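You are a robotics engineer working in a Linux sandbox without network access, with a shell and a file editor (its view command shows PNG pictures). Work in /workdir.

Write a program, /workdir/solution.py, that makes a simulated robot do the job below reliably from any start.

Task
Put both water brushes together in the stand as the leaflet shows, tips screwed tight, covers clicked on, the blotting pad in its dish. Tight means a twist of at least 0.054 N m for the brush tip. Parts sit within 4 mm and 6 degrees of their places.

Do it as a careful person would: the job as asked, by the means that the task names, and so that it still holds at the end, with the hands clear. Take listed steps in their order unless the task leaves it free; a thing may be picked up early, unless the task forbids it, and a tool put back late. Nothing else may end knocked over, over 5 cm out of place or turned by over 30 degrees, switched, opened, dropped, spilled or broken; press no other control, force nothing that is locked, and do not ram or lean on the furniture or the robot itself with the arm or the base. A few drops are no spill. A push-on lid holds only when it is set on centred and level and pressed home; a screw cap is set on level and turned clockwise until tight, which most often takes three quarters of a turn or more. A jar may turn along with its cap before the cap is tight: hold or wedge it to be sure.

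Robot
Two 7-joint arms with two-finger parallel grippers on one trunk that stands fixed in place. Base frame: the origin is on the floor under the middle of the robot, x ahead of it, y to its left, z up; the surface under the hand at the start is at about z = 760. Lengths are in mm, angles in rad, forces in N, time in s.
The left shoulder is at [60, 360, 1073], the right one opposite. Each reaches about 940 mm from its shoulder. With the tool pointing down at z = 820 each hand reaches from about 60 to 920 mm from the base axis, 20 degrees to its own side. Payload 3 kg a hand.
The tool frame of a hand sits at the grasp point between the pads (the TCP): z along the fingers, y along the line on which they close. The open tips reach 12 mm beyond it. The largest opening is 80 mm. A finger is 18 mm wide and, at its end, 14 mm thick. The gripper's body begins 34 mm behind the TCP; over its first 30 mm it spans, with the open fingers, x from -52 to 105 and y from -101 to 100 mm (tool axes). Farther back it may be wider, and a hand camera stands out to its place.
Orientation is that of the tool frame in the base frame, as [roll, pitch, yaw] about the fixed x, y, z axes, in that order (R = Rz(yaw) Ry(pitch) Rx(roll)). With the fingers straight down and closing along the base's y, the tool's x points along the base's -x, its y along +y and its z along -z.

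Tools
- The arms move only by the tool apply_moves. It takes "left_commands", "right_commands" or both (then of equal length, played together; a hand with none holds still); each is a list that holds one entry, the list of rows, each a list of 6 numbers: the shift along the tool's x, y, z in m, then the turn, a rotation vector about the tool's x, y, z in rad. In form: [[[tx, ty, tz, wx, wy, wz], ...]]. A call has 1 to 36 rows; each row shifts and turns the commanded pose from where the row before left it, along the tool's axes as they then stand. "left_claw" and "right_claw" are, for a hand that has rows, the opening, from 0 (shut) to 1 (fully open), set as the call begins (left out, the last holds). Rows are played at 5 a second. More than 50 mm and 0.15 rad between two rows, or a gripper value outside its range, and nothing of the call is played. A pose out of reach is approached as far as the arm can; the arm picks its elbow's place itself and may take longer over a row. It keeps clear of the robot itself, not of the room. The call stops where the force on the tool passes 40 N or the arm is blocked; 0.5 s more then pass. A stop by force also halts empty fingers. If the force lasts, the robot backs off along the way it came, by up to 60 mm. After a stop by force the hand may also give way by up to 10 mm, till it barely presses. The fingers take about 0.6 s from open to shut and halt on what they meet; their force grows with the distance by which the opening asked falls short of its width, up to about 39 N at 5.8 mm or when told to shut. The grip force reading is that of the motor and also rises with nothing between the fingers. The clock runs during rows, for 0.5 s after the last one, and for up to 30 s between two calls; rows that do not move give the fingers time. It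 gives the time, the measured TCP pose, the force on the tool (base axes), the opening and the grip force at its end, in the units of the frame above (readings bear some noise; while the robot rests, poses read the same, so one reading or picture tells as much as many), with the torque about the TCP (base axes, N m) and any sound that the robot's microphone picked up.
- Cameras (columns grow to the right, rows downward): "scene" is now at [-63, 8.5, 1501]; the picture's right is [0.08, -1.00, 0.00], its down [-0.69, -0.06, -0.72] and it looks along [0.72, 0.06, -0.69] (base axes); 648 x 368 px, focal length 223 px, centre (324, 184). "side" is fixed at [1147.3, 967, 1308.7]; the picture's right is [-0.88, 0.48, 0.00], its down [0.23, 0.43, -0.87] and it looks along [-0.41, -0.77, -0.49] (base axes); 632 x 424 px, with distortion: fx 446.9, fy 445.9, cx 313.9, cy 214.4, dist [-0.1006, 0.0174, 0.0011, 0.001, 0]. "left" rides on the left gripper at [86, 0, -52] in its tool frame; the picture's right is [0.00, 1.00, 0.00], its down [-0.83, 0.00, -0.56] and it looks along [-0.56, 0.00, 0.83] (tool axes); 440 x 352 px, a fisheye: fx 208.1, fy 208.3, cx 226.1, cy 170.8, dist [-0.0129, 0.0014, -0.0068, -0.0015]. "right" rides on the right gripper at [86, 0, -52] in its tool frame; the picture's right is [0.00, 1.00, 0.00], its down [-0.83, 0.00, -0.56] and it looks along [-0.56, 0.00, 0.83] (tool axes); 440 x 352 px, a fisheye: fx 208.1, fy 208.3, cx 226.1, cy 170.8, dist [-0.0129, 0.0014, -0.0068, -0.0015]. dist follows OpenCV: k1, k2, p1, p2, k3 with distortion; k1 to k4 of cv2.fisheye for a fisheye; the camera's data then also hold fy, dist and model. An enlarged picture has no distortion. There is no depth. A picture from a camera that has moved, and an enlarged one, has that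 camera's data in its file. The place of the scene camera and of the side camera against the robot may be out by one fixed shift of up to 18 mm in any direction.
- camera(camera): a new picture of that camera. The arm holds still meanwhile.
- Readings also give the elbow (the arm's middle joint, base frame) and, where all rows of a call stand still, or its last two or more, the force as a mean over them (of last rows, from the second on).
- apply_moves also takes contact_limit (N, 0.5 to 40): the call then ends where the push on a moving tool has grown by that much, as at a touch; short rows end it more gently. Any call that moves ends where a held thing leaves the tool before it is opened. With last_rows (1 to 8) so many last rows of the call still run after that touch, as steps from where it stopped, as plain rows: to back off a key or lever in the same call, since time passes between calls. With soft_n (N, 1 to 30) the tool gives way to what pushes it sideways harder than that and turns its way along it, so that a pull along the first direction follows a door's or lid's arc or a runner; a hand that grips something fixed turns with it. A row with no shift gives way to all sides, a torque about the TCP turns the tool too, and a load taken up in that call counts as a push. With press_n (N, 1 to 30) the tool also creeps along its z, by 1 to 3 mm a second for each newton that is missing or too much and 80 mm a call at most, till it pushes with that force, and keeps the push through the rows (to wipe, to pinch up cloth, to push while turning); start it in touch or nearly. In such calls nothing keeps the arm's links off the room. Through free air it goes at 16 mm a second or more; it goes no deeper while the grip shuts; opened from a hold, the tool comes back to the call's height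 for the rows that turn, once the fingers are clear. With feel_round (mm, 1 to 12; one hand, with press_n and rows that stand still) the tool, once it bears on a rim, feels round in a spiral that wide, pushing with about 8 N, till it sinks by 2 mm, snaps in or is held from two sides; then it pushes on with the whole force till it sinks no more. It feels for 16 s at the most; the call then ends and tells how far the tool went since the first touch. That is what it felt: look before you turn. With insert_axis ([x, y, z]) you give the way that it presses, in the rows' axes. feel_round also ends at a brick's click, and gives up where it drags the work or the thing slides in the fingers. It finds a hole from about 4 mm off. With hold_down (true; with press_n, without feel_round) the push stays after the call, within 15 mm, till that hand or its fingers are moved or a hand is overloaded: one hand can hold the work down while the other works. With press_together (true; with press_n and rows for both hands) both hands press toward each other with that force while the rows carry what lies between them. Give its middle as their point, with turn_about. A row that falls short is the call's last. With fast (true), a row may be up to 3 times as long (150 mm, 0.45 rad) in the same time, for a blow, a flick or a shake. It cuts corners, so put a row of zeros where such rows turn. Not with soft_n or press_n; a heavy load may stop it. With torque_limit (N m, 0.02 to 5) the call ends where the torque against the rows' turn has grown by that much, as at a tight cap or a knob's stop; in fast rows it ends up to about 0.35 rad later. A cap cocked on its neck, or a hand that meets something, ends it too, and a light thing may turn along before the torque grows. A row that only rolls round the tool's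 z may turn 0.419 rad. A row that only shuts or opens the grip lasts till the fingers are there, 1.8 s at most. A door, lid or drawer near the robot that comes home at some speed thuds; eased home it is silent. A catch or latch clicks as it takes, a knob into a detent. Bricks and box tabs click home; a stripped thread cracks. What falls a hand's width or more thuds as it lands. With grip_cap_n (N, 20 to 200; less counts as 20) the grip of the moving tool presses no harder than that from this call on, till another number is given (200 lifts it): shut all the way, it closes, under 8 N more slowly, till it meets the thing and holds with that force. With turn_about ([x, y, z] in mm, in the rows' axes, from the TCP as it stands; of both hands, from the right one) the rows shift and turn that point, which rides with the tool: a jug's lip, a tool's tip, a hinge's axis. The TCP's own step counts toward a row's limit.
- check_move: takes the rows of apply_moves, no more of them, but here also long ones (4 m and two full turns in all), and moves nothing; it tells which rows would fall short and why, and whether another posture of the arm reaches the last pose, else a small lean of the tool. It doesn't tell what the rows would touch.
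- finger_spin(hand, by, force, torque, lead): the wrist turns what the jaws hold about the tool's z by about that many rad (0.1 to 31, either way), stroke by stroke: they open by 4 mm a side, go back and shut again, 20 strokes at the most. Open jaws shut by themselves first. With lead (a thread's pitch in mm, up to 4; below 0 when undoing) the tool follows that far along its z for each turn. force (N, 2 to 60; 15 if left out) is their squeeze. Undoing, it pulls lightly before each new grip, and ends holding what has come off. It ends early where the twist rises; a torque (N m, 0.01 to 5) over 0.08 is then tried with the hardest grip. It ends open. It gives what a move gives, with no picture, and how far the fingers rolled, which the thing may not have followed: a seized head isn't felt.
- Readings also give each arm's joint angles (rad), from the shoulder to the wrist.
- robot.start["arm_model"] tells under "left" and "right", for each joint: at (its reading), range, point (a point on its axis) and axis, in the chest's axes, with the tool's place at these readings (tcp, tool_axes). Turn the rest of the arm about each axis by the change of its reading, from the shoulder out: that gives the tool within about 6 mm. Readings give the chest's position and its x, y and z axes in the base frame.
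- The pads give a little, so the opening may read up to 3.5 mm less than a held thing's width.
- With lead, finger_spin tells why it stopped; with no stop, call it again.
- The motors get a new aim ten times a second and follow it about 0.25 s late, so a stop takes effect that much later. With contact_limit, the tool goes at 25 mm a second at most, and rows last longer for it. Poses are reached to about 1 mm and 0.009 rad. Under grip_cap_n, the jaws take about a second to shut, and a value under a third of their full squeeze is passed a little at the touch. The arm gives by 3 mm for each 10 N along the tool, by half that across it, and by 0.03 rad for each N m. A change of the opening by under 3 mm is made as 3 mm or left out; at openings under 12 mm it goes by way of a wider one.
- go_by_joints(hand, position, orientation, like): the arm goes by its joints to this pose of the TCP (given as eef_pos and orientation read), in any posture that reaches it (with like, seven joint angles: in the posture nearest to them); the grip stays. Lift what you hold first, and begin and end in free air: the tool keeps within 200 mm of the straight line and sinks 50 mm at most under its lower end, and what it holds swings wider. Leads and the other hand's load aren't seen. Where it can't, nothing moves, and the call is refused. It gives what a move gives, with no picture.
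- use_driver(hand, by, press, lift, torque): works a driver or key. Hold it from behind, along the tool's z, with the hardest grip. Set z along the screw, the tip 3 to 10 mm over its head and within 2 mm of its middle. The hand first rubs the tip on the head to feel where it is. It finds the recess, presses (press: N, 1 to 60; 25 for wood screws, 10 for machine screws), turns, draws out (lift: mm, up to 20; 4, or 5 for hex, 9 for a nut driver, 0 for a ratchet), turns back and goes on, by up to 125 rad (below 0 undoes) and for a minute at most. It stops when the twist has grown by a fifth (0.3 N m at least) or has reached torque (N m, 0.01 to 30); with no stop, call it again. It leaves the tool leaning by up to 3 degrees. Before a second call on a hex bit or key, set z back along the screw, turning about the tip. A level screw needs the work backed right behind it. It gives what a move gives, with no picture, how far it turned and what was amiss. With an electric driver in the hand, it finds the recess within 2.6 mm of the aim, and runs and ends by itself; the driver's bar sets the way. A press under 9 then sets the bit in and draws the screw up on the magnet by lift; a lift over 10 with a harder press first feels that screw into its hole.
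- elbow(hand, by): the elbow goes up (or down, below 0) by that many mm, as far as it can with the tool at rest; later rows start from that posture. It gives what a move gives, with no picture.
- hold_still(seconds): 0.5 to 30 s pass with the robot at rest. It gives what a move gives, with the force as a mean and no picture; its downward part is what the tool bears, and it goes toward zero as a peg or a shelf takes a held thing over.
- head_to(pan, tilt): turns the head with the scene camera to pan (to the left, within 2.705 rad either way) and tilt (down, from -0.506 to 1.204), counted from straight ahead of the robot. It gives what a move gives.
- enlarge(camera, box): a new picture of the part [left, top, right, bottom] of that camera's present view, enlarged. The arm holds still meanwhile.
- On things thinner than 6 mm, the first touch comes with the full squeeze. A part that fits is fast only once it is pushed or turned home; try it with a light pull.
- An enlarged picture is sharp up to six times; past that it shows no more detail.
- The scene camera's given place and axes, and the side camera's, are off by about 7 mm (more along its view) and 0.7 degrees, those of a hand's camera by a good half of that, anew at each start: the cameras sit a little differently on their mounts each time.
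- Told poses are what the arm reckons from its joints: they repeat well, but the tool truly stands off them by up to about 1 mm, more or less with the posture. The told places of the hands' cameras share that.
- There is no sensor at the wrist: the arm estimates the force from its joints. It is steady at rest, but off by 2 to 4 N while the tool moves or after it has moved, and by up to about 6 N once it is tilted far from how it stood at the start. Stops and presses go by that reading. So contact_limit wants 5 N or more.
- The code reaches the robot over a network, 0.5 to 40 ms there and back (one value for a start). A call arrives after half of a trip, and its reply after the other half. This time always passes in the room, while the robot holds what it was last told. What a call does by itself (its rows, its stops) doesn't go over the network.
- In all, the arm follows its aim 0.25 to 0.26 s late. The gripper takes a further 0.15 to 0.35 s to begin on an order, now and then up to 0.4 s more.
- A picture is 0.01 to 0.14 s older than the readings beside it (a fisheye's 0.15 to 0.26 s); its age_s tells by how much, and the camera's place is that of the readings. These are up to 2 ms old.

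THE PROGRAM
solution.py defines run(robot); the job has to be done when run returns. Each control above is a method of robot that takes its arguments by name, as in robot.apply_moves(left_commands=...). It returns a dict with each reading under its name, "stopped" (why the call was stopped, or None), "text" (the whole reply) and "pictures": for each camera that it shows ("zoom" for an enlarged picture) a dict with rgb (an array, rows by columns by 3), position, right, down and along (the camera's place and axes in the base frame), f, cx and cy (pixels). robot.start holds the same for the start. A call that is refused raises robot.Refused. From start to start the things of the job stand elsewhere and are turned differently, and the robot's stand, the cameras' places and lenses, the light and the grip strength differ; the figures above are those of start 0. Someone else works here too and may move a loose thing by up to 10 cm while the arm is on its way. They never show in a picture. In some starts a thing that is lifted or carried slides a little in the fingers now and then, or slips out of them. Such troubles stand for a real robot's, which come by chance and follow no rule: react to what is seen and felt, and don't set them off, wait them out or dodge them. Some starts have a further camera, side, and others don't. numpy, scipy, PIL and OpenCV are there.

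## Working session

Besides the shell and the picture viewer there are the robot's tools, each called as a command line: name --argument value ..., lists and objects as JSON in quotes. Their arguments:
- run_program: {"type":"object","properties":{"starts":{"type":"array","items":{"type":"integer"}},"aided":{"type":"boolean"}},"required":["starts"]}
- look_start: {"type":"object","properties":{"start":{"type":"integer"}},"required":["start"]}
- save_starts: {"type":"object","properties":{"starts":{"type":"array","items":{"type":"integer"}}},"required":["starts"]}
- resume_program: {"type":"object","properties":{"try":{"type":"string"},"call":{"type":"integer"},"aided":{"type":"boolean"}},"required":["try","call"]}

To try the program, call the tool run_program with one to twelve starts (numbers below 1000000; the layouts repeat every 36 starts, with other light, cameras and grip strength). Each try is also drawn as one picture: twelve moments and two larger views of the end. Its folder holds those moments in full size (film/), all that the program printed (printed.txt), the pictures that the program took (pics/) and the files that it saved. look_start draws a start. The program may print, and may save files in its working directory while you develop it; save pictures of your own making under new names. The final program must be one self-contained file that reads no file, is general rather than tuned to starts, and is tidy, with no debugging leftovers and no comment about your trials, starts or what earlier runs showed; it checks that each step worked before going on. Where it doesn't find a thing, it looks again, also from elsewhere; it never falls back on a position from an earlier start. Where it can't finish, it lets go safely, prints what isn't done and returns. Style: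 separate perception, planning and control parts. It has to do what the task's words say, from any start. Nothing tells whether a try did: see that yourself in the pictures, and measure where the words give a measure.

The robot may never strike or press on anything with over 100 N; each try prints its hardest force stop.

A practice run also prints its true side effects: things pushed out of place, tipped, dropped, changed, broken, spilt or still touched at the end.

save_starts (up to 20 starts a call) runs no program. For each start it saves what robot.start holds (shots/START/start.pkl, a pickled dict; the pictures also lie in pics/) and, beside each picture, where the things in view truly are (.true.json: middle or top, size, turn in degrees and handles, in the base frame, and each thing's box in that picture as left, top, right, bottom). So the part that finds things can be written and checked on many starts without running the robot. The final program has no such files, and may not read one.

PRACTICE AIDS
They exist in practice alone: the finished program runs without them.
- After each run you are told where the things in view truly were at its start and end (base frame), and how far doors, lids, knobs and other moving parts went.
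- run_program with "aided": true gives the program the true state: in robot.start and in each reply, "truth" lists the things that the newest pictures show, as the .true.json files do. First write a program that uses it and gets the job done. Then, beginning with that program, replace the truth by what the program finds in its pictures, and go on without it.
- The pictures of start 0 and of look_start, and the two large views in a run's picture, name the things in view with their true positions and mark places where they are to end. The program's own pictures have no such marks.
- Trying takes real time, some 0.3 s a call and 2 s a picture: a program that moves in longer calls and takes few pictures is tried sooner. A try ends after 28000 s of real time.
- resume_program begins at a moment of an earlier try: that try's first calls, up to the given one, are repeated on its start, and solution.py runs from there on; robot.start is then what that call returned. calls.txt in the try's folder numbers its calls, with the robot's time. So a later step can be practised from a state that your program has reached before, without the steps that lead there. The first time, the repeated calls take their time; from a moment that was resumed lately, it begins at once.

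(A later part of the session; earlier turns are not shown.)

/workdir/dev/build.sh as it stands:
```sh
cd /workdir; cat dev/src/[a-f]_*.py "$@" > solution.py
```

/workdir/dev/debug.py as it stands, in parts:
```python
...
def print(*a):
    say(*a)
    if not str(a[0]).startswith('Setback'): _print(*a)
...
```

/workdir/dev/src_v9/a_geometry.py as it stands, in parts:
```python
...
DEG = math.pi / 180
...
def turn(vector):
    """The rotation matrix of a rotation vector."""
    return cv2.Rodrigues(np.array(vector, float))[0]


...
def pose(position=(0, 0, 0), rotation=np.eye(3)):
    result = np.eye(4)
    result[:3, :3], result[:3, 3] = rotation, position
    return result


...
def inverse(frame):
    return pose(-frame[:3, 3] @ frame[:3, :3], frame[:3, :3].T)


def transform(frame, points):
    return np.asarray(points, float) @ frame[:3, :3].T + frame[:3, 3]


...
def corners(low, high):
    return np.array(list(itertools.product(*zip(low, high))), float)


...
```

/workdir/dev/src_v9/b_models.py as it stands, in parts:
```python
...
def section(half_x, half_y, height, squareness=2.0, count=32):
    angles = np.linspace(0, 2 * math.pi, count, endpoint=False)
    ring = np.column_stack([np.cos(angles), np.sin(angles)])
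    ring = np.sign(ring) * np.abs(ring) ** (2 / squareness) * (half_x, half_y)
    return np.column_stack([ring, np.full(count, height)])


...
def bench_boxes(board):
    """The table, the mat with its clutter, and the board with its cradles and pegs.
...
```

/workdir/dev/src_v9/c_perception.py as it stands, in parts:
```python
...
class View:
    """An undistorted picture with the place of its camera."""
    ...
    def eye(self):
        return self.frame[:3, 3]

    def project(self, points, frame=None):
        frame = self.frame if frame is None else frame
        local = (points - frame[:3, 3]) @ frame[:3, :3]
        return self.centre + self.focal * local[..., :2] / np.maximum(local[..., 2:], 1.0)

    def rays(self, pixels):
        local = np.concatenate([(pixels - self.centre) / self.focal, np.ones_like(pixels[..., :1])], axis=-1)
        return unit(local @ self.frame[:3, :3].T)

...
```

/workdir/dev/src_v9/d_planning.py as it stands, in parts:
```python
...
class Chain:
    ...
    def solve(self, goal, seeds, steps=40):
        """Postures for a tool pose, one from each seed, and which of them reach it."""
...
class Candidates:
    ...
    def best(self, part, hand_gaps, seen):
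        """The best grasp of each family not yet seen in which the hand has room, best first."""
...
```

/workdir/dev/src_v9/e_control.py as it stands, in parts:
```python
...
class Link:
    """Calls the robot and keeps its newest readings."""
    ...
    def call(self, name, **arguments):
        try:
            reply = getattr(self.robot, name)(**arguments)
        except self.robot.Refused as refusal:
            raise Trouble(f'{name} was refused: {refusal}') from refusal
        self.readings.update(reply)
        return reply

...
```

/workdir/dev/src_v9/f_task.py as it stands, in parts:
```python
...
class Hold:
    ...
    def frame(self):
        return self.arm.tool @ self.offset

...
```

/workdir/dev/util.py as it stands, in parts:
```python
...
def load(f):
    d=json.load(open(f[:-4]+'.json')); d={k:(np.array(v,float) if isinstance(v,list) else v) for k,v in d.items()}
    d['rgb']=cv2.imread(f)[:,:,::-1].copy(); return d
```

```bash
cd /workdir && sed -n 1,272p dev/src/b_models.py | grep -n -i -E "board|table|def |class " ; grep -n -A14 "def lowest_hub" dev/src/*.py; cat dev/debug.py
```

```text
5:TABLE_HEIGHT = 760.0
8:STAND_TO_TABLE = 40.0
9:STAND_TO_BOARD = 34.0
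10:TABLE_EDGE = -180.0
11:BOARD_LOW, BOARD_HIGH = (-120.0, -245.0), (60.0, 195.0)
24:class Shape:
33:    def middle(self):
37:    def hub(self):
42:    def boxes(self, frame):
46:    def vertices(self):
49:    def skin(self):
55:def section(half_x, half_y, height, squareness=2.0, count=32):
62:def turned_piece(material, *profile):
67:def barrel_body(foot):
72:def pad_body():
79:def tip_shape(bristle_radius):
95:def standing_shape(colour, with_tip):
105:class Part:
116:    def kind(self):
120:    def name(self):
124:    def hub(self):
127:    def extent(self, margin):
133:def seat_of(part, stand):
141:def place_of(part, stand):
147:def symmetries(shape):
156:def stand_boxes(stand):
157:    return [Box.spanning(stand, (-36, -50, -STAND_TO_BOARD), (36, 53, 0)),
158:            Box.spanning(stand, (-36, -110, -STAND_TO_BOARD), (36, -50, DISH_RIM))]
161:def labels(stand):
167:def stand_outline():
169:    def rectangle(low, high, height, outward, sides=range(4)):
183:def bench_boxes(board):
184:    """The table, the mat with its clutter, and the board with its cradles and pegs.
186:    The board's frame is that of the stand where it is first seen.
188:    table, top = -STAND_TO_TABLE, -STAND_TO_BOARD
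189:    spans = [((TABLE_EDGE - 15, -1200, table - 50), (700, 900, table)),
190:             ((*BOARD_LOW, table), (*BOARD_HIGH, top)),
191:             ((91, -288, table), (450, 228, table + 5)),
192:             ((125, -700, table), (700, 700, table + 30)),
193:             ((300, -1200, table), (700, 900, table + 250))]
201:    spare_barrel = Box(board @ pose((134, 26, table + 12), turn(Z * 40 * DEG)), np.array([48.5, 7.5, 7.5]), 4)
202:    return [spare_barrel, *(Box.spanning(board, low, high) for low, high in spans)]
205:def lowest_hub(part, board):
206:    """The least height that a part's hub can have where it is: that of lying on the board or on the table."""
207:    place = transform(inverse(board), part.hub)[:2]
208:    on_board = (place > BOARD_LOW).all() and (place < BOARD_HIGH).all()
210:    return board[2, 3] - (STAND_TO_BOARD if on_board else STAND_TO_TABLE) + radius
218:def leaflet_boxes(corner):
226:def leaflet_outline():
235:def brush_boxes(stand):
248:def finger_points(opening):
262:def hand_boxes(tool, opening):
dev/src/b_models.py:205:def lowest_hub(part, board):
dev/src/b_models.py-206-    """The least height that a part's hub can have where it is: that of lying on the board or on the table."""
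dev/src/b_models.py-207-    place = transform(inverse(board), part.hub)[:2]
dev/src/b_models.py-208-    on_board = (place > BOARD_LOW).all() and (place < BOARD_HIGH).all()
dev/src/b_models.py-209-    radius = min(part.shape.bounds[0][0], part.shape.length / 2)
dev/src/b_models.py-210-    return board[2, 3] - (STAND_TO_BOARD if on_board else STAND_TO_TABLE) + radius
dev/src/b_models.py-211-
dev/src/b_models.py-212-
dev/src/b_models.py-213-# The leaflet leans back over a flat foot; its frame lies at the foot's near right corner.
dev/src/b_models.py-214-LEAFLET_WIDTH, LEAFLET_DEPTH, LEAFLET_SLANT = 420.0, 193.0, 306.0
dev/src/b_models.py-215-LEAFLET_SHEET = pose(rotation=turn(Y * 30 * DEG))
dev/src/b_models.py-216-
dev/src/b_models.py-217-
dev/src/b_models.py-218-def leaflet_boxes(corner):
dev/src/b_models.py-219-    """The sheet, the space between its struts, and the foot."""
# ---- development hooks ----
import pickle,time,traceback
np.set_printoptions(precision=2,suppress=True,linewidth=200)
LOG=[]; NOW={'n':0,'truth':None,'t':0,'pic':0}
TRACE=[]; _print=print
def say(*a): TRACE.append(' '.join(map(str,(f"[{NOW['n']} {NOW['t']:.0f}s]",*a))))
def print(*a):
    say(*a)
    if not str(a[0]).startswith('Setback'): _print(*a)
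_call=Link.call
def call(self,name,**a):
    NOW['n']+=1
    if NOW['n']>2000 and 'finish' not in [f.name for f in traceback.extract_stack()]: raise RuntimeError('budget')
    try: r=_call(self,name,**a)
    except Trouble as t: say('REFUSED',str(t)[-40:],np.array(a.get('position',0)),np.array(a.get('like',0)),self.readings[a['hand']+'_joint angles'] if 'hand' in a else ''); raise
    NOW['t']=r.get('time',NOW['t'])
    if r.get('truth'): NOW['truth']=r['truth']
    if r.get('stopped') and 'changed by as mu' not in r['stopped']: say('STOP',name,r['stopped'][:150])
    for l in r['text'].splitlines():
        if l.startswith('heard'): say(l)
    return r
Link.call=call
_vi=View.__init__
def vi(self,picture,*a,**k):
    _vi(self,picture,*a,**k); self.n=NOW['n']
View.__init__=vi
def pack(v): return dict(n=v.n,rgb=np.clip(v.rgb,0,255).astype(np.uint8),frame=v.frame.copy(),focal=v.focal,centre=v.centre,screens=[(b.frame,b.half) for b in v.screens])
VIEWS={}
def keep(views):
    for v in views: VIEWS[v.n]=pack(v)
    return [v.n for v in views]
def true_near(name,p):
    T=[t for t in NOW['truth'] or [] if name in t['name'] and t['name'].startswith(('brush','blot')) and 'centre' in t]
    if not T: return ''
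    t=min(T,key=lambda t:np.linalg.norm(np.array(t['centre'])-p)); return f"true {np.array(t['centre'])-p} yaw {t.get('yaw')} tilt {t.get('tilt')}"
def bx(boxes): return [(b.frame,b.half) for b in boxes]
_fp=fit_part
def fit_part(views,part,guess,spread,others=(),boxes=(),pivot=None):
    f=_fp(views,part,guess,spread,others,boxes,pivot); m=transform(f.frame,part.shape.middle); who=traceback.extract_stack()[-2].name
    LOG.append(dict(what='fit',who=who,frames=[v.frame.copy() for v in views],views=keep(views),kind=part.kind,pieces=part.shape.pieces,colour=part.colour,guess=guess,spread=spread,pivot=pivot,boxes=bx(boxes),others=[(o.kind,o.colour,o.frame) for o in others],frame=f.frame,support=f.support,cover=f.cover,truth=NOW['truth']))
    d=inverse(guess)@f.frame; pv=part.shape.middle if pivot is None else pivot
    say(' fit',who,part.name,m,f'hd {heading_of(f.frame[:3,2])/DEG:.0f} tilt {math.acos(np.clip(f.frame[2,2],-1,1))/DEG:.1f} sup {f.support:.2f} cov {f.cover:.2f} d',transform(d,pv)-pv,turn_vector(d[:3,:3])/DEG,f'open {open_at_foot(views,f.frame,boxes):.2f}' if part.kind=='cover' and who in('trial','last_look') else '',true_near(part.kind,m) if part.kind!='brush' else '')
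    return f
_fs=fit_stand
def fit_stand(views,guess,boxes=(),**k):
    f=_fs(views,guess,boxes,**k)
    LOG.append(dict(what='stand',views=keep(views),guess=guess,boxes=bx(boxes),frame=f.frame,correction=f.correction,support=f.support))
    say(' stand',f.frame[:3,3],f'{heading_of(f.frame[:3,0])/DEG:.2f} sup {f.support:.2f}'); return f
_sp=spot_parts
def spot_parts(view,parts,*a):
    r=_sp(view,parts,*a); LOG.append(dict(what='spot',views=keep([view]),found=[(p.kind,p.colour,f) for p,f in r.items()],wanted=[(p.kind,p.colour) for p in parts],args=a[:3],truth=NOW['truth']))
    say(' spot missing',[p.name for p in parts if p not in r]); return r
def wrap(cls,name,show=lambda s,a,r:''):
    f=getattr(cls,name)
    def g(self,*a,**k):
        t=time.process_time(); r=f(self,*a,**k)
        say(name,*[x.name if isinstance(x,Part) else x.side for x in a if isinstance(x,(Part,Arm))],show(self,a,r),f'cpu {time.process_time()-t:.1f}' if time.process_time()-t>4 else ''); return r
    setattr(cls,name,g)
def gr(s,a,r):
    if r is None: return 'none'
    g=r.grasp; o=g.offset; return f'{r.arm.side} bite {g.bite:.1f} off {inverse(o)[:3,3]} toolz {inverse(o)[:3,2]} open {g.opening:.0f} cost {g.cost:.1f}/{r.cost:.1f} way {r.way[-2:][0]}'
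wrap(Bench,'calibrate',lambda s,a,r:f'{a[0].correction[:3,3]} {turn_vector(a[0].correction[:3,:3])/DEG} {a[0].balance}')
wrap(Bench,'measure_leaflet',lambda s,a,r:f'{transform(s.leaflet,(96.5,210,132.5))} {heading_of(s.leaflet[:3,0])/DEG:.1f}')
_take=Job.take
def take(s,p,R): say('TAKE',p.name,traceback.extract_stack()[-2].name,gr(s,0,R)); _take(s,p,R)
Job.take=take
wrap(Job,'choose_shove',lambda s,a,r:r and gr(s,0,r)+f' push {r.push}'); wrap(Job,'shove',lambda s,a,r:f'{a[0].hub}')
wrap(Job,'close_on',lambda s,a,r:f'w {a[0].opening} F {a[0].reading("gripper_force")} dz {a[0].tool[2,3]-a[3][2,3]:.1f}')
wrap(Job,'lower',lambda s,a,r:f'{r} left {s.hold.arm.tool[:3,3]-a[0][:3,3]} F {s.hold.arm.reading("wrist_force")} q {s.hold.arm.joints}')
wrap(Bench,'post_watcher',lambda s,a,r:r and f'{r.side} {r.tool[:3,3]} q {r.joints}'); wrap(Bench,'misplaced',lambda s,a,r:f'{[p.name for p in r]}'); wrap(Job,'lay_down'); wrap(Job,'let_go'); wrap(Bench,'search')
wrap(Job,'reach_over',lambda s,a,r:f'{r[0].side} q {r[0].joints}')
wrap(Arm,'spin',lambda s,a,r:f'{r} {s.tool[:3,3]} F {s.reading("wrist_force")} q7 {s.joints[6]}')
wrap(Arm,'press',lambda s,a,r:f'{a[0]} {r} {s.tool[:3,3]} F {s.reading("wrist_force")}')
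def yaws(s):
    if NOW['truth'] is None: return ''
    s.link.call('camera',camera=s.side); return [(t['centre'],t.get('yaw')) for t in NOW['truth'] if t['name'] in('brush barrel','brush stand')]
wrap(Arm,'spin',lambda s,a,r:yaws(s) if r[1] else '')
wrap(Job,'screw',lambda s,a,r:yaws(min(s.arms,key=lambda m:m.tool[2,3])))
_run=run
def run(robot):
    try: _run(robot)
    except Exception: traceback.print_exc(); print(traceback.format_exc())
    finally: print('setbacks',sum('Setback' in l for l in TRACE),'cpu',round(time.process_time())); open('trace.txt','w').write('\n'.join(TRACE)+'\n'); pickle.dump((LOG,VIEWS),open('log.pkl','wb'))
```

```bash
cd /workdir && grep -E "TAKE|Setback|close_on|shove|STOP" runs/043_start119/trace.txt | cut -c1-220 | tail -42; sed -n 588,600p runs/043_start119/calls.txt | cut -c1-260; cat /tmp/x1.py
```

```text
[155 182s] TAKE magenta pad fetch right bite 10.0 off [-0.   0.  24.5] toolz [ 0.  0. -1.] open 54 cost 0.0/1.1 way [ 0.  0. 45.]
[171 205s] close_on right magenta pad w 39.5 F 16.2 dz 1.1 
[310 381s] TAKE blue barrel fetch left bite 9.0 off [ 1.94  0.   50.48] toolz [-0.97 -0.   -0.24] open 27 cost 0.1/1.5 way [ 0.  0. 45.]
[324 402s] close_on left blue barrel w 16.7 F 16.0 dz -0.0 
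[389 482s] TAKE orange barrel fetch right bite 9.0 off [ 1.94  0.   50.48] toolz [-0.97  0.   -0.24] open 27 cost 0.1/1.2 way [ 0.  0. 45.]
[401 501s] close_on right orange barrel w 16.7 F 16.0 dz 0.3 
[468 582s] TAKE blue tip fetch right bite 4.7 off [ 7.15 -0.65 11.85] toolz [-0.98  0.09  0.16] open 33 cost 7.0/8.3 way [ 0.  0. 45.]
[484 606s] close_on right blue tip w 15.4 F 17.1 dz 0.1 
[551 789s] STOP finger_spin the twist at the wrist rose to the torque asked for
[553 811s] STOP finger_spin the twist at the wrist rose to the torque asked for
[555 824s] STOP finger_spin the twist at the wrist rose to the torque asked for
[585 861s] TAKE orange tip fetch right bite 6.5 off [5.5  0.02 8.  ] toolz [-1. -0.  0.] open 29 cost 3.7/4.8 way [ 0.  0. 45.]
[596 876s] Setback: the fingers met something on their way to the orange tip.
[621 906s] TAKE orange tip fetch right bite 6.5 off [5.5  0.02 8.  ] toolz [-1. -0. -0.] open 29 cost 3.7/6.8 way [ 0.  0. 45.]
[631 921s] Setback: the fingers met something on their way to the orange tip.
[656 950s] TAKE orange tip fetch right bite 6.5 off [5.5  0.02 8.  ] toolz [-1. -0. -0.] open 29 cost 3.7/8.8 way [ 0.  0. 45.]
[664 963s] Setback: the fingers met something on their way to the orange tip.
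[691 995s] TAKE orange tip fetch right bite 6.5 off [5.5  0.02 8.  ] toolz [-1. -0. -0.] open 29 cost 3.7/10.8 way [ 0.  0. 45.]
[701 1010s] Setback: the fingers met something on their way to the orange tip.
[726 1040s] TAKE orange tip fetch right bite 6.5 off [5.5  0.01 8.  ] toolz [-1. -0.  0.] open 29 cost 3.7/12.8 way [ 0.  0. 45.]
[736 1056s] Setback: the fingers met something on their way to the orange tip.
[762 1087s] TAKE orange tip fetch right bite 6.5 off [5.5  0.01 8.  ] toolz [-1. -0.  0.] open 29 cost 3.7/14.8 way [ 0.  0. 45.]
[772 1102s] Setback: the fingers met something on their way to the orange tip.
[772 1102s] Setback: the fingers met something on their way to the orange tip.
[798 1131s] TAKE orange tip fetch right bite 6.5 off [5.5  0.01 8.  ] toolz [-1. -0. -0.] open 29 cost 3.7/16.8 way [ 0.  0. 45.]
[805 1143s] Setback: the fingers met something on their way to the orange tip.
[832 1176s] TAKE orange tip fetch right bite 6.5 off [5.5  0.02 8.  ] toolz [-1. -0.  0.] open 29 cost 3.7/18.8 way [ 0.  0. 45.]
[843 1192s] Setback: the fingers met something on their way to the orange tip.
[870 1226s] TAKE orange tip fetch right bite 6.5 off [5.5  0.01 8.  ] toolz [-1. -0.  0.] open 29 cost 3.7/20.8 way [ 0.  0. 45.]
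[878 1240s] Setback: the fingers met something on their way to the orange tip.
[903 1271s] TAKE orange tip fetch right bite 6.5 off [5.5  0.01 8.  ] toolz [-1. -0. -0.] open 29 cost 3.7/22.8 way [ 0.  0. 45.]
[910 1283s] Setback: the fingers met something on their way to the orange tip.
[935 1313s] TAKE orange tip fetch right bite 6.5 off [5.5  0.02 8.  ] toolz [-1. -0. -0.] open 29 cost 3.7/24.8 way [ 0.  0. 45.]
[945 1328s] Setback: the fingers met something on their way to the orange tip.
[970 1360s] TAKE orange tip fetch right bite 6.5 off [5.5  0.01 8.  ] toolz [-1. -0. -0.] open 29 cost 3.7/26.8 way [ 0.  0. 45.]
[980 1376s] Setback: the fingers met something on their way to the orange tip.
[980 1376s] Setback: the fingers met something on their way to the orange tip.
588 866.5 s go_by_joints
589 867.5 s hold_still
590 867.5 s enlarge
591 868.9 s apply_moves
592 870.0 s apply_moves
593 871.2 s apply_moves
594 872.3 s apply_moves
595 874.5 s apply_moves
596 876.0 s apply_moves
597 878.0 s hold_still
598 879.1 s go_by_joints
599 880.4 s go_by_joints
600 881.7 s go_by_joints

def run(robot):
    link=Link(robot)
    def show(tag): print(tag,link.readings['right_eef_pos'],link.readings['right_wrist_force'],link.readings['right_torque'])
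    show('start'); print(link.readings['right_joint angles'],link.readings['right_orientation'])
    for k in range(10):
        r=link.call('apply_moves',right_commands=[[[0,0,0.002,0,0,0]]],contact_limit=7); show('down '+str(r['stopped'])[:60])
        if r['stopped'] or r['right_wrist_force'][2]>9: break
    link.call('enlarge',camera='right',box=[130,100,320,290]); link.call('enlarge',camera='scene',box=[224,110,424,250])
```

```bash
cd /workdir && cat > /tmp/x1.py <<'EOF'

def run(robot):
    link=Link(robot)
    def show(tag): print(tag,link.readings['right_eef_pos'],link.readings['right_wrist_force'],link.readings['right_torque'])
    show('start'); print(link.readings['right_joint angles'],link.readings['right_orientation'])
    r=link.call('apply_moves',right_commands=[[[0,0,0.0019,0,0,0]]*10],contact_limit=7); show('touch '+str(r['stopped'])[:200]); print(r['text'][:600])
    link.call('hold_still',seconds=1); show('rest')
    link.call('enlarge',camera='right',box=[130,100,320,290])
    for k in range(3):
        left=link.readings['right_eef_pos'][2]-780.5
        if left<0.3: break
        n=max(1,int(left/1.9)+1)
        r=link.call('apply_moves',right_commands=[[[0,0,left/n/1000,0,0,0]]*n],contact_limit=7); show('touch '+str(r['stopped'])[:100])
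        link.call('hold_still',seconds=1); show('rest')
    link.call('enlarge',camera='right',box=[130,100,320,290])
EOF
sh dev/build.sh /tmp/x1.py; grep -n -E "^\[(57[0-9]|58[0-9]|59[0-9]) " runs/043_start119/trace.txt | cut -c1-220
```

```text
123:[585 861s]  fit trial orange tip [ 656.1  -117.68  771.92] hd 14 tilt 99.4 sup 0.98 cov 0.99 d [-1.32 -0.35  1.76] [-0.95  0.58 -0.  ]  
124:[585 861s]  fit trial orange tip [ 626.91 -122.79  773.39] hd -175 tilt 91.6 sup 0.38 cov 0.89 d [-1.46  0.52  2.69] [-9.97  8.31  0.01]  
125:[585 861s] TAKE orange tip fetch right bite 6.5 off [5.5  0.02 8.  ] toolz [-1. -0.  0.] open 29 cost 3.7/4.8 way [ 0.  0. 45.]
126:[590 868s]  fit last_look orange tip [ 656.37 -117.9   772.12] hd 14 tilt 100.0 sup 0.95 cov 0.98 d [0.36 0.3  0.17] [ 0.08 -0.56 -0.  ]  
127:[596 876s] Setback: the fingers met something on their way to the orange tip.
```

resume_program --try "043_start119" --call 594

```text
start 119: the program ran to its end; ended at 882 s after 8 calls; force stops 0; side effects: wb board is still touched; picture: runs/046_start119/film.png
truly, at the start (base frame, mm): blotting pad middle [640.0, 30.0, 777.0], turned -90.0 degrees; brush barrel middle [740.0, 180.0, 780.0], turned 180.0 degrees; brush barrel middle [740.0, -120.0, 780.0], turned 0.0 degrees; brush tip middle [650.0, -54.0, 772.0], turned -162.0 degrees; brush cover middle [624.0, 161.0, 773.0], turned 55.0 degrees; brush tip middle [656.0, -118.0, 772.0], turned -43.0 degrees; brush cover middle [624.0, -15.0, 773.0], turned 71.0 degrees; water brush leaflet middle [693.0, 520.0, 893.0], turned -83.0 degrees; sponge middle [880.0, -325.0, 776.0]; blank white card middle [867.0, -166.0, 765.0], its own corners [[825.0, -222.0, 765.0], [907.0,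 -223.0, 765.0], [909.0, -110.0, 765.0], [827.0, -109.0, 765.0]], 100% lying open; brush stand middle [730.0, 27.0, 783.0], turned -90.0 degrees; project board middle [700.0, 30.0, 770.0], turned -90.0 degrees
truly, at the end (base frame, mm): blotting pad middle [731.0, -22.0, 785.0], turned -90.0 degrees; brush barrel middle [730.0, 80.0, 821.0], turned 90.0 degrees; brush barrel middle [730.0, 30.0, 821.0], turned 90.0 degrees; brush tip middle [730.0, 80.0, 888.0], turned -152.0 degrees; brush cover middle [624.0, 161.0, 773.0], turned 55.0 degrees; brush tip middle [656.0, -119.0, 772.0], turned -52.0 degrees; brush cover middle [624.0, -15.0, 773.0], turned 71.0 degrees; project board middle [700.0, 30.0, 770.0], turned -90.0 degrees; brush stand middle [730.0, 27.0, 783.0], turned -90.0 degrees; blank white card middle [867.0, -166.0, 765.0], its own corners [[825.0, -222.0, 765.0], [907.0, -223.0, 765.0], [909.0, -110.0, 765.0], [827.0, -109.0, 765.0]], 100% lying open; water brush middle [864.0, 81.0, 772.0], turned 146.0 degrees; sponge middle [880.0, -325.0, 776.0]; terry cloth middle [994.0, -68.0, 772.0], its own corners [[1006.0, 27.0, 768.0], [979.0, -119.0, 768.0], [981.0, -202.0, 772.0], [955.0, 9.0, 781.0]], 52% lying open; glass craft mat middle [1000.0, 29.0, 762.0], turned -90.0 degrees; water brush leaflet middle [693.0, 520.0, 893.0], turned -83.0 degrees; ink mixing dish middle [1005.0, -285.0, 773.0], turned -90.0 degrees
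start [637.3, -123.3, 802.9] [-0.8, -1.9, -0.7] [0.03, -0.11, -0.13]
[0.349, 0.688, 0.037, 1.761, 0.005, 0.864, -2.85] [3.117, 0.173, 0.082]
touch stopped in row 9 (right hand): the force on the tool changed by as much as was asked; the commanded pose now lies on the row's line, as far along as the tool got [636.1, -123.6, 791.6] [0.0, -0.6, -0.8] [-0.04, 0.01, -0.09]
time: 874.7
left_eef_pos: [514.4, 578.5, 1198.3]
left_orientation: [2.931, 0.199, 2.77]
left_wrist_force: [-0.6, 0.5, -1.6]
left_torque: [-0.18, -0.12, 0.1]
left_gripper_width: 27.7
left_gripper_force: 0.0
left_joint angles: [-0.424, -0.351, -0.019, 2.201, -0.01, 1.002, -0.791]
left_elbow: [31.0, 349.0, 1398.0]
right_eef_pos: [636.1, -123.6, 791.6]
right_orientation: [3.114, 0.169, 0.08]
right_wrist_force: [0.0, -0.6, -0.8]
right_torque: [-0.04, 0.01, -0.09]
right_gripper_width: 27.4
right_gripper_force: 0.1
right_joint angles: [0.349, 0.707, 0.038, 1.766, -0.002, 0.84, -2.843]
right_elbow: [3
rest [636.2, -123.6, 791.8] [-0.1, -0.8, -0.8] [-0.03, 0.01, -0.08]
touch None [634.5, -123.8, 781.1] [-1.0, -0.2, 0.1] [-0.12, 0.03, -0.1]
rest [634.6, -123.8, 780.9] [-0.7, -0.1, -0.2] [-0.11, 0.05, -0.09]
touch None [634.2, -123.7, 780.4] [-1.0, -0.5, 0.2] [-0.11, 0.05, -0.1]
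rest [634.1, -123.7, 780.0] [-1.3, -0.4, -0.4] [-0.08, 0.05, -0.1]
```

```bash
cd /workdir && ls runs/046_start119/pics | tail; python3 -c "
from PIL import Image
import glob
f=sorted(glob.glob('runs/046_start119/pics/*zoom*.png'))[-2:]
ims=[Image.open(x).convert('RGB').resize((600,600)) for x in f]
m=Image.new('RGB',(1200,600))
for i,im in enumerate(ims): m.paste(im,(600*i,0))
m.save('/tmp/m.png')"
```

```text
654_zoom.json
654_zoom.png
659_zoom.json
659_zoom.png
```

View /tmp/m.png

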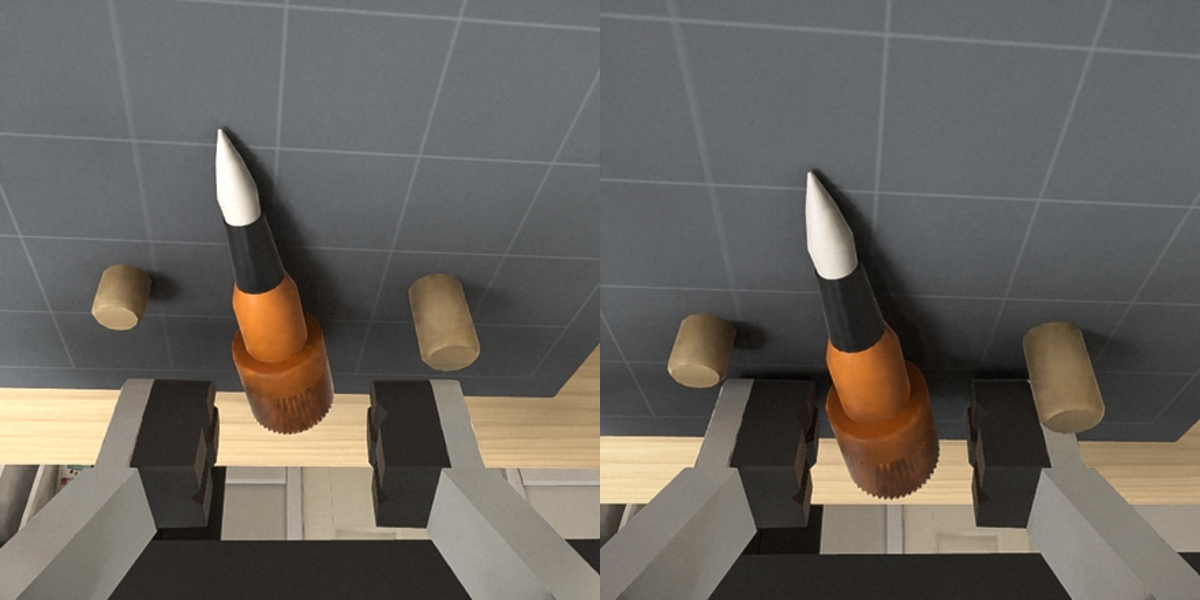

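```bash
cd /workdir && sed -n 183,203p dev/src/b_models.py; sed -n 240,272p dev/src/b_models.py; grep -E "calibrate|stand \[" runs/043_start119/trace.txt | head -8 | cut -c1-200; cat runs/046_start119/pics/654_zoom.json; grep -n "class View" -A48 dev/src/c_perception.py
```

```text
def bench_boxes(board):
    """The table, the mat with its clutter, and the board with its cradles and pegs.

    The board's frame is that of the stand where it is first seen.
    """
    table, top = -STAND_TO_TABLE, -STAND_TO_BOARD
    spans = [((TABLE_EDGE - 15, -1200, table - 50), (700, 900, table)),
             ((*BOARD_LOW, table), (*BOARD_HIGH, top)),
             ((91, -288, table), (450, 228, table + 5)),
             ((125, -700, table), (700, 700, table + 30)),
             ((300, -1200, table), (700, 900, table + 250))]
    for side in (-1, 1):
        for along in (116.5, 174.5):
            y = side * along - 25
            spans.append(((-6, y - 5.5, top), (26, y + 5.5, top + 14.5)))
        for along in (124, 180):
            y = side * along - 25
            spans.append(((-80, y - 5, top), (-70, y + 5, top + 14)))
    spare_barrel = Box(board @ pose((134, 26, table + 12), turn(Z * 40 * DEG)), np.array([48.5, 7.5, 7.5]), 4)
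    return [spare_barrel, *(Box.spanning(board, low, high) for low, high in spans)]

FULL_OPENING = 80.0
FINGER_REACH = 12.0
FINGER_POINTS = np.vstack([box_surface((-9, 0, -8), (9, 14, FINGER_REACH), 4.7),
                           box_surface((-9, 0, FINGER_REACH - 2.5), (9, 14, FINGER_REACH), 2.6),
                           [(x, y + spread, z) for z, spread in ((-9, 0), (-15, 3), (-22, 8), (-29, 14), (-34, 17))
                            for x in (-11.5, 0, 11.5) for y in (3, 15)]])


def finger_points(opening):
    """Points on both fingers, in the tool frame."""
    finger = FINGER_POINTS + Y * opening / 2
    return np.vstack([finger, finger * (1, -1, 1)])


HAND_POINTS = np.vstack([box_surface((-24, -101, -44), (24, 101, -34), 13),
                         box_surface((-32, -104, -100), (32, 104, -44), 22),
                         box_surface((-52, -18, -76), (-28, 18, -37), 14),
                         box_surface((70, -18, -76), (106, 18, -41), 12),
                         box_surface((32, -8, -80), (70, 8, -56), 14)])
HAND_CORNERS = np.array([(0, 0, FINGER_REACH), (0, -104, -40), (0, 104, -40), (106, 0, -45)])


def hand_boxes(tool, opening):
    """What the hand hides from its own camera."""
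    boxes = [Box.spanning(tool, (-30, -101, -100), (26, 101, -37))]
    for side in (-1, 1):
        finger = tool @ pose(Y * side * opening / 2, turn(Z * math.pi * (side < 0)))
        link = finger @ pose((0, 9, -6), turn(X * 33 * DEG))
        boxes += [Box.spanning(finger, (-9.5, 0.3, -10), (9.5, 14.5, FINGER_REACH + 0.5)),
                  Box.spanning(link, (-12, -9, -40), (12, 7, 0))]
    return boxes


[48 52s]  stand [729.9   54.66 799.99] -0.12 sup 1.00
[48 52s] calibrate left [-1.2  -6.59 -7.55] [-0.25 -0.17 -0.01] [0.97 0.99 1.04] 
[90 100s]  stand [729.38  55.94 799.96] 0.20 sup 1.00
[90 100s] calibrate right [2.92 2.34 5.16] [ 0.23  0.09 -0.26] [0.97 0.99 1.04] 
[112 125s]  stand [729.55  55.52 799.96] 1.15 sup 0.96
[115 131s]  stand [729.55  55.51 799.96] 1.15 sup 0.96
[183 218s]  stand [729.45  55.41 799.96] 0.19 sup 0.84
[185 219s]  stand [729.98  54.42 799.96] -0.22 sup 0.95
{"position": [729.6, -113.8, 827.7], "right": [0.0843, -0.996, 0.0265], "down": [-0.7192, -0.0424, 0.6935], "along": [-0.6897, -0.0775, -0.72], "f": 388.1, "cx": 222.9, "cy": 156.3, "age_s": 0.178}10:class View:
11-    """An undistorted picture with the place of its camera."""
12-
13-    def __init__(self, picture, correction=np.eye(4), balance=None, screens=()):
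14-        self.rgb = picture['rgb'].astype(np.float32) * (1.0 if balance is None else balance)
15-        self.frame = camera_pose(picture) @ correction
16-        self.focal, self.centre = picture['f'], np.array([picture['cx'], picture['cy']]) - 0.5
17-        self.size = np.array(self.rgb.shape[1::-1])
18-        self.screens = list(screens)
19-
20-    @property
21-    def eye(self):
22-        return self.frame[:3, 3]
23-
24-    def project(self, points, frame=None):
25-        frame = self.frame if frame is None else frame
26-        local = (points - frame[:3, 3]) @ frame[:3, :3]
27-        return self.centre + self.focal * local[..., :2] / np.maximum(local[..., 2:], 1.0)
28-
29-    def rays(self, pixels):
30-        local = np.concatenate([(pixels - self.centre) / self.focal, np.ones_like(pixels[..., :1])], axis=-1)
31-        return unit(local @ self.frame[:3, :3].T)
32-
33-    def shows(self, points, boxes=()):
34-        """Which points lie in the picture and behind neither the hand nor one of the boxes."""
35-        pixels = self.project(points)
36-        shown = ((pixels > 2) & (pixels < self.size - 3)).all(axis=-1)
37-        for box in [*self.screens, *boxes]:
38-            shown &= ~box.hides(self.eye, points)
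39-        return shown
40-
41-    def sample(self, image, points):
42-        """The values of an image of this view at points in space; zero outside it."""
43-        pixels = self.project(points).astype(np.float32)
44-        if pixels.ndim == 2:
45-            return cv2.remap(image, pixels[None], None, cv2.INTER_LINEAR)[0]
46-        return cv2.remap(image, pixels, None, cv2.INTER_LINEAR)
47-
48-
49-def plane_grid(frame, low, high, step):
50-    """Points on a frame's xy plane; rows run along x."""
51-    x, y = np.meshgrid(*(np.arange(a, b + step / 2, step) for a, b in zip(low, high)), indexing='ij')
52-    return transform(frame, np.stack([x, y, np.zeros_like(x)], axis=-1))
53-
54-
55-def stand_pattern(step):
56-    """The stand's top from above: white, with dark holes and a coloured label before each."""
57-    points = plane_grid(np.eye(4), (-32, -46), (32, 48), step)
58-    x, y = points[..., 0], points[..., 1]
```

```bash
cd /workdir && cat > /tmp/peg.py <<'EOF'
import sys,json,pickle,glob
src=''.join(open(f).read() for f in sorted(glob.glob('/workdir/dev/src/[a-f]_*.py')))
exec(src)
from PIL import Image
LOG,V=pickle.load(open('/workdir/runs/043_start119/log.pkl','rb'))
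corr=pose((2.92,2.34,5.16),turn(np.array([0.23,0.09,-0.26])*DEG))
board=pose((729.38,55.94,799.96),turn(Z*0.2*DEG))
ims=[]
def draw(v,rgb):
    s=700/rgb.shape[1]; im=cv2.resize(rgb,None,fx=s,fy=s,interpolation=cv2.INTER_CUBIC)
    for b in bench_boxes(board)[6:]:
        P=(v.project(transform(b.frame,corners(-b.half,b.half)))+.5)*s
        for i in range(8):
            for k in (1,2,4):
                if i&k==0: cv2.line(im,tuple(np.clip(P[i],-1e4,1e4).astype(int)),tuple(np.clip(P[i|k],-1e4,1e4).astype(int)),(0,255,0),1)
    ims.append(im[:700,:700])
for n in (654,):
    j=json.load(open(f'/workdir/runs/046_start119/pics/{n}_zoom.json')); j['rgb']=np.array(Image.open(f'/workdir/runs/046_start119/pics/{n}_zoom.png').convert('RGB'))
    draw(View(j,corr),j['rgb'])
for n in [n for n in V if 570<n<591]:
    d=V[n]; v=View.__new__(View); v.frame,v.focal,v.centre=d['frame'],d['focal'],d['centre']
    if d['rgb'].shape[0]==d['rgb'].shape[1]: draw(v,d['rgb']); print(n)
while len(ims)<4: ims.append(ims[0]*0)
Image.fromarray(np.vstack([np.hstack(ims[:2]),np.hstack(ims[2:4])])).save('/tmp/m.png')
EOF
python3 /tmp/peg.py
```

```text
573
585
590
```

View /tmp/m.png

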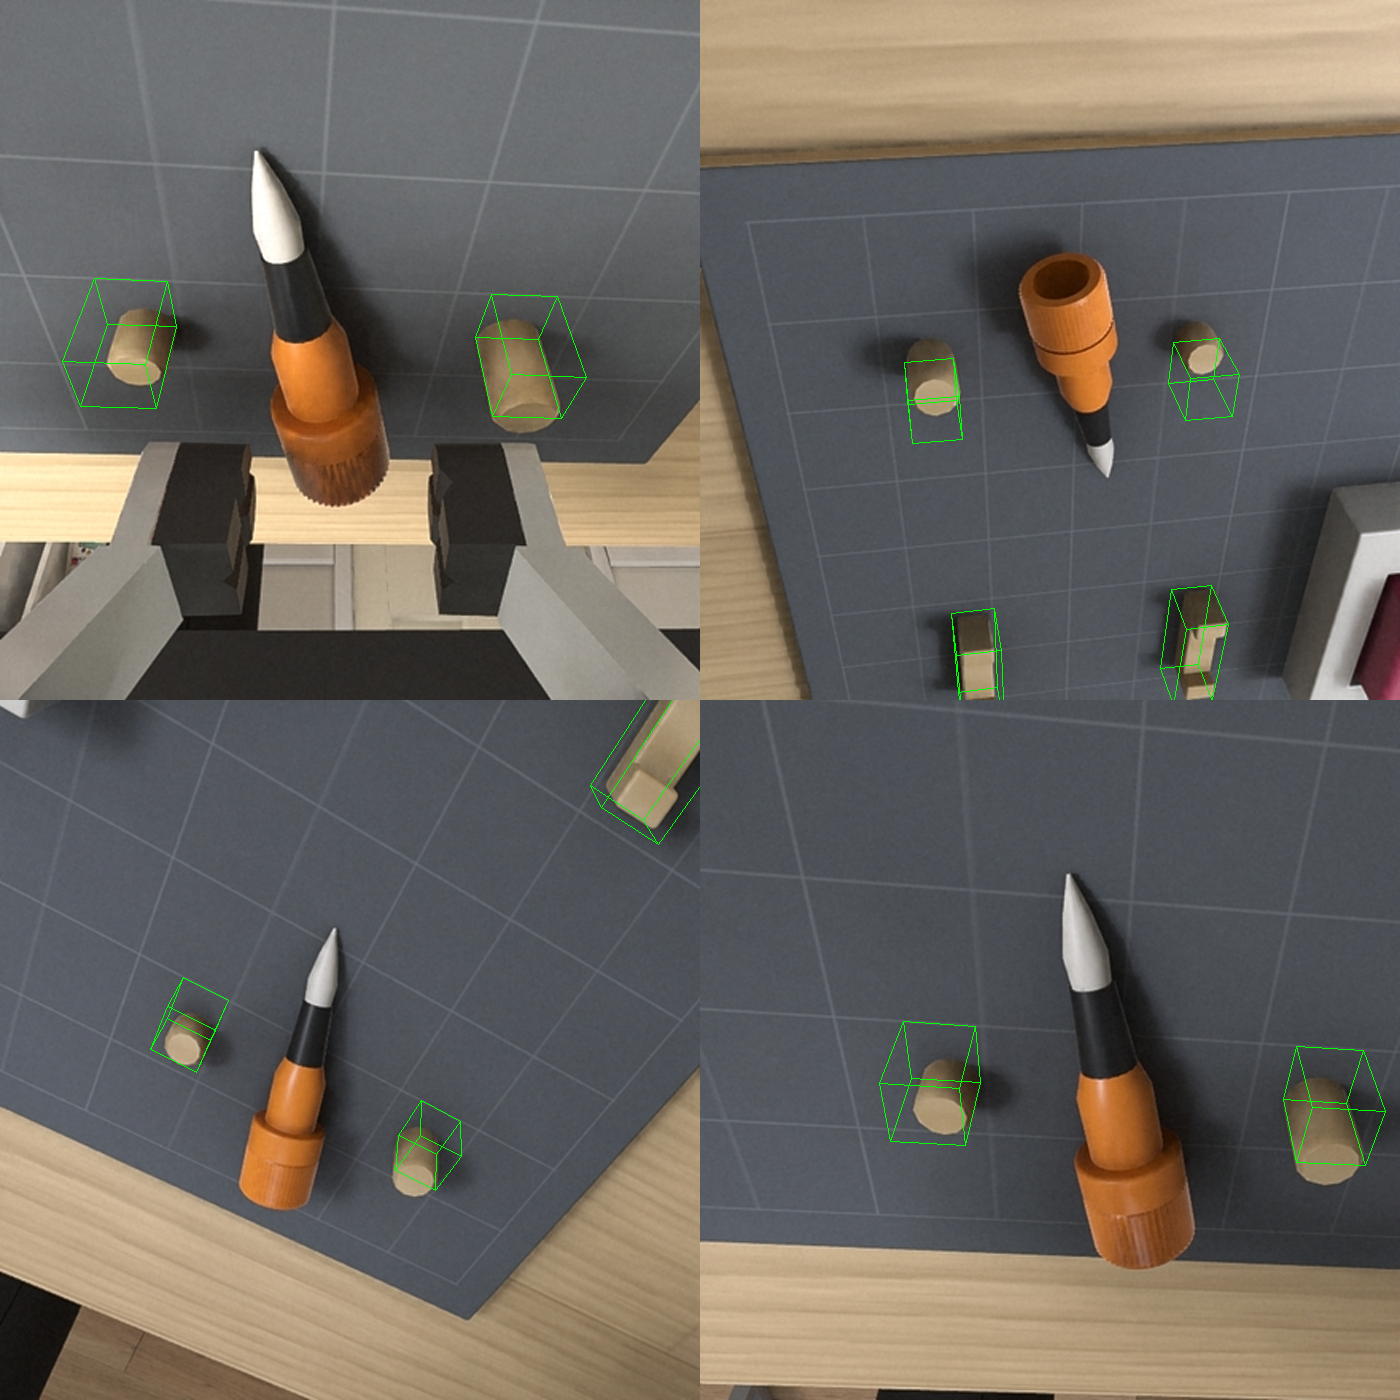

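```bash
cd /workdir && cat >> /tmp/peg.py <<'EOF'
def view(n):
    d=V[n]; v=View.__new__(View); v.frame,v.focal,v.centre=d['frame'],d['focal'],d['centre']; return v,700/d['rgb'].shape[1]
for name,obs in dict(big={573:(235,396),585:(414,480),590:(628,460)},small={573:(505,357),585:(183,348),590:(239,412)}).items():
    A=np.zeros((3,3));b=np.zeros(3)
    for n,p in obs.items():
        v,s=view(n); r=v.rays(np.array(p)/s-.5); M=np.eye(3)-np.outer(r,r); A+=M; b+=M@v.eye
    p=np.linalg.solve(A,b); print(name,transform(inverse(board),p))
    for n,w in ((573,43 if name=='big' else 35),(585,42 if name=='big' else 36)):
        v,s=view(n); print(' dia',w/s/v.focal*((p-v.eye)@v.frame[:3,2]))
EOF
python3 /tmp/peg.py
```

```text
573
585
590
big [ -80.22668816 -204.7131727   -20.71035038]
 dia 8.288254113704602
 dia 9.043551078188937
small [ -80.32028722 -149.273521    -26.8874822 ]
 dia 7.1576501344503205
 dia 7.4175170497361425
```

```bash
cd /workdir && cat > /tmp/peg2.py <<'EOF'
import sys,json,pickle,glob
src=''.join(open(f).read() for f in sorted(glob.glob('/workdir/dev/src/[a-f]_*.py')))
exec(src)
from PIL import Image
rows=[]
pegs=[(-205,5,14),(-149,4,8),(99,4,8),(155,5,14)]
for run in sorted(glob.glob('/workdir/runs/043_*')):
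    LOG,V=pickle.load(open(run+'/log.pkl','rb'))
    board=[l for l in LOG if l['what']=='stand'][1]['frame']
    first=[l for l in LOG if l['what']=='stand'][1]['views'][-1]
    row=[]
    for y,r,h in pegs:
        top=transform(board,(-80,y,-34+h)); best=None
        for n,d in V.items():
            if n<=first or d['rgb'].shape[0]!=d['rgb'].shape[1]: continue
            v=View.__new__(View); v.frame,v.focal,v.centre=d['frame'],d['focal'],d['centre']
            p=v.project(top); sc=v.focal/np.linalg.norm(top-v.eye)
            if (p>12*sc).all() and (p<d['rgb'].shape[0]-12*sc).all() and (best is None or sc>best[0]): best=(sc,v,d,p)
        im=np.zeros((160,160,3),np.uint8)
        if best:
            sc,v,d,p=best; k=5/sc
            M=np.array([[k,0,80-k*p[0]],[0,k,80-k*p[1]]]); im=cv2.warpAffine(d['rgb'],M,(160,160),flags=cv2.INTER_CUBIC)
            for dz in (0,-h):
                P=(v.project(top+section(r,r,dz,count=16))-p)*k+80
                for q in P: cv2.circle(im,tuple(np.round(q).astype(int)),0,(0,255,0) if dz==0 else (255,0,0),2)
        row.append(im)
    rows.append(np.hstack(row))
Image.fromarray(np.hstack([np.vstack(rows[:6]),np.vstack(rows[6:])])).save('/tmp/m.png')
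EOF
python3 /tmp/peg2.py
```

```text
(no output)
```

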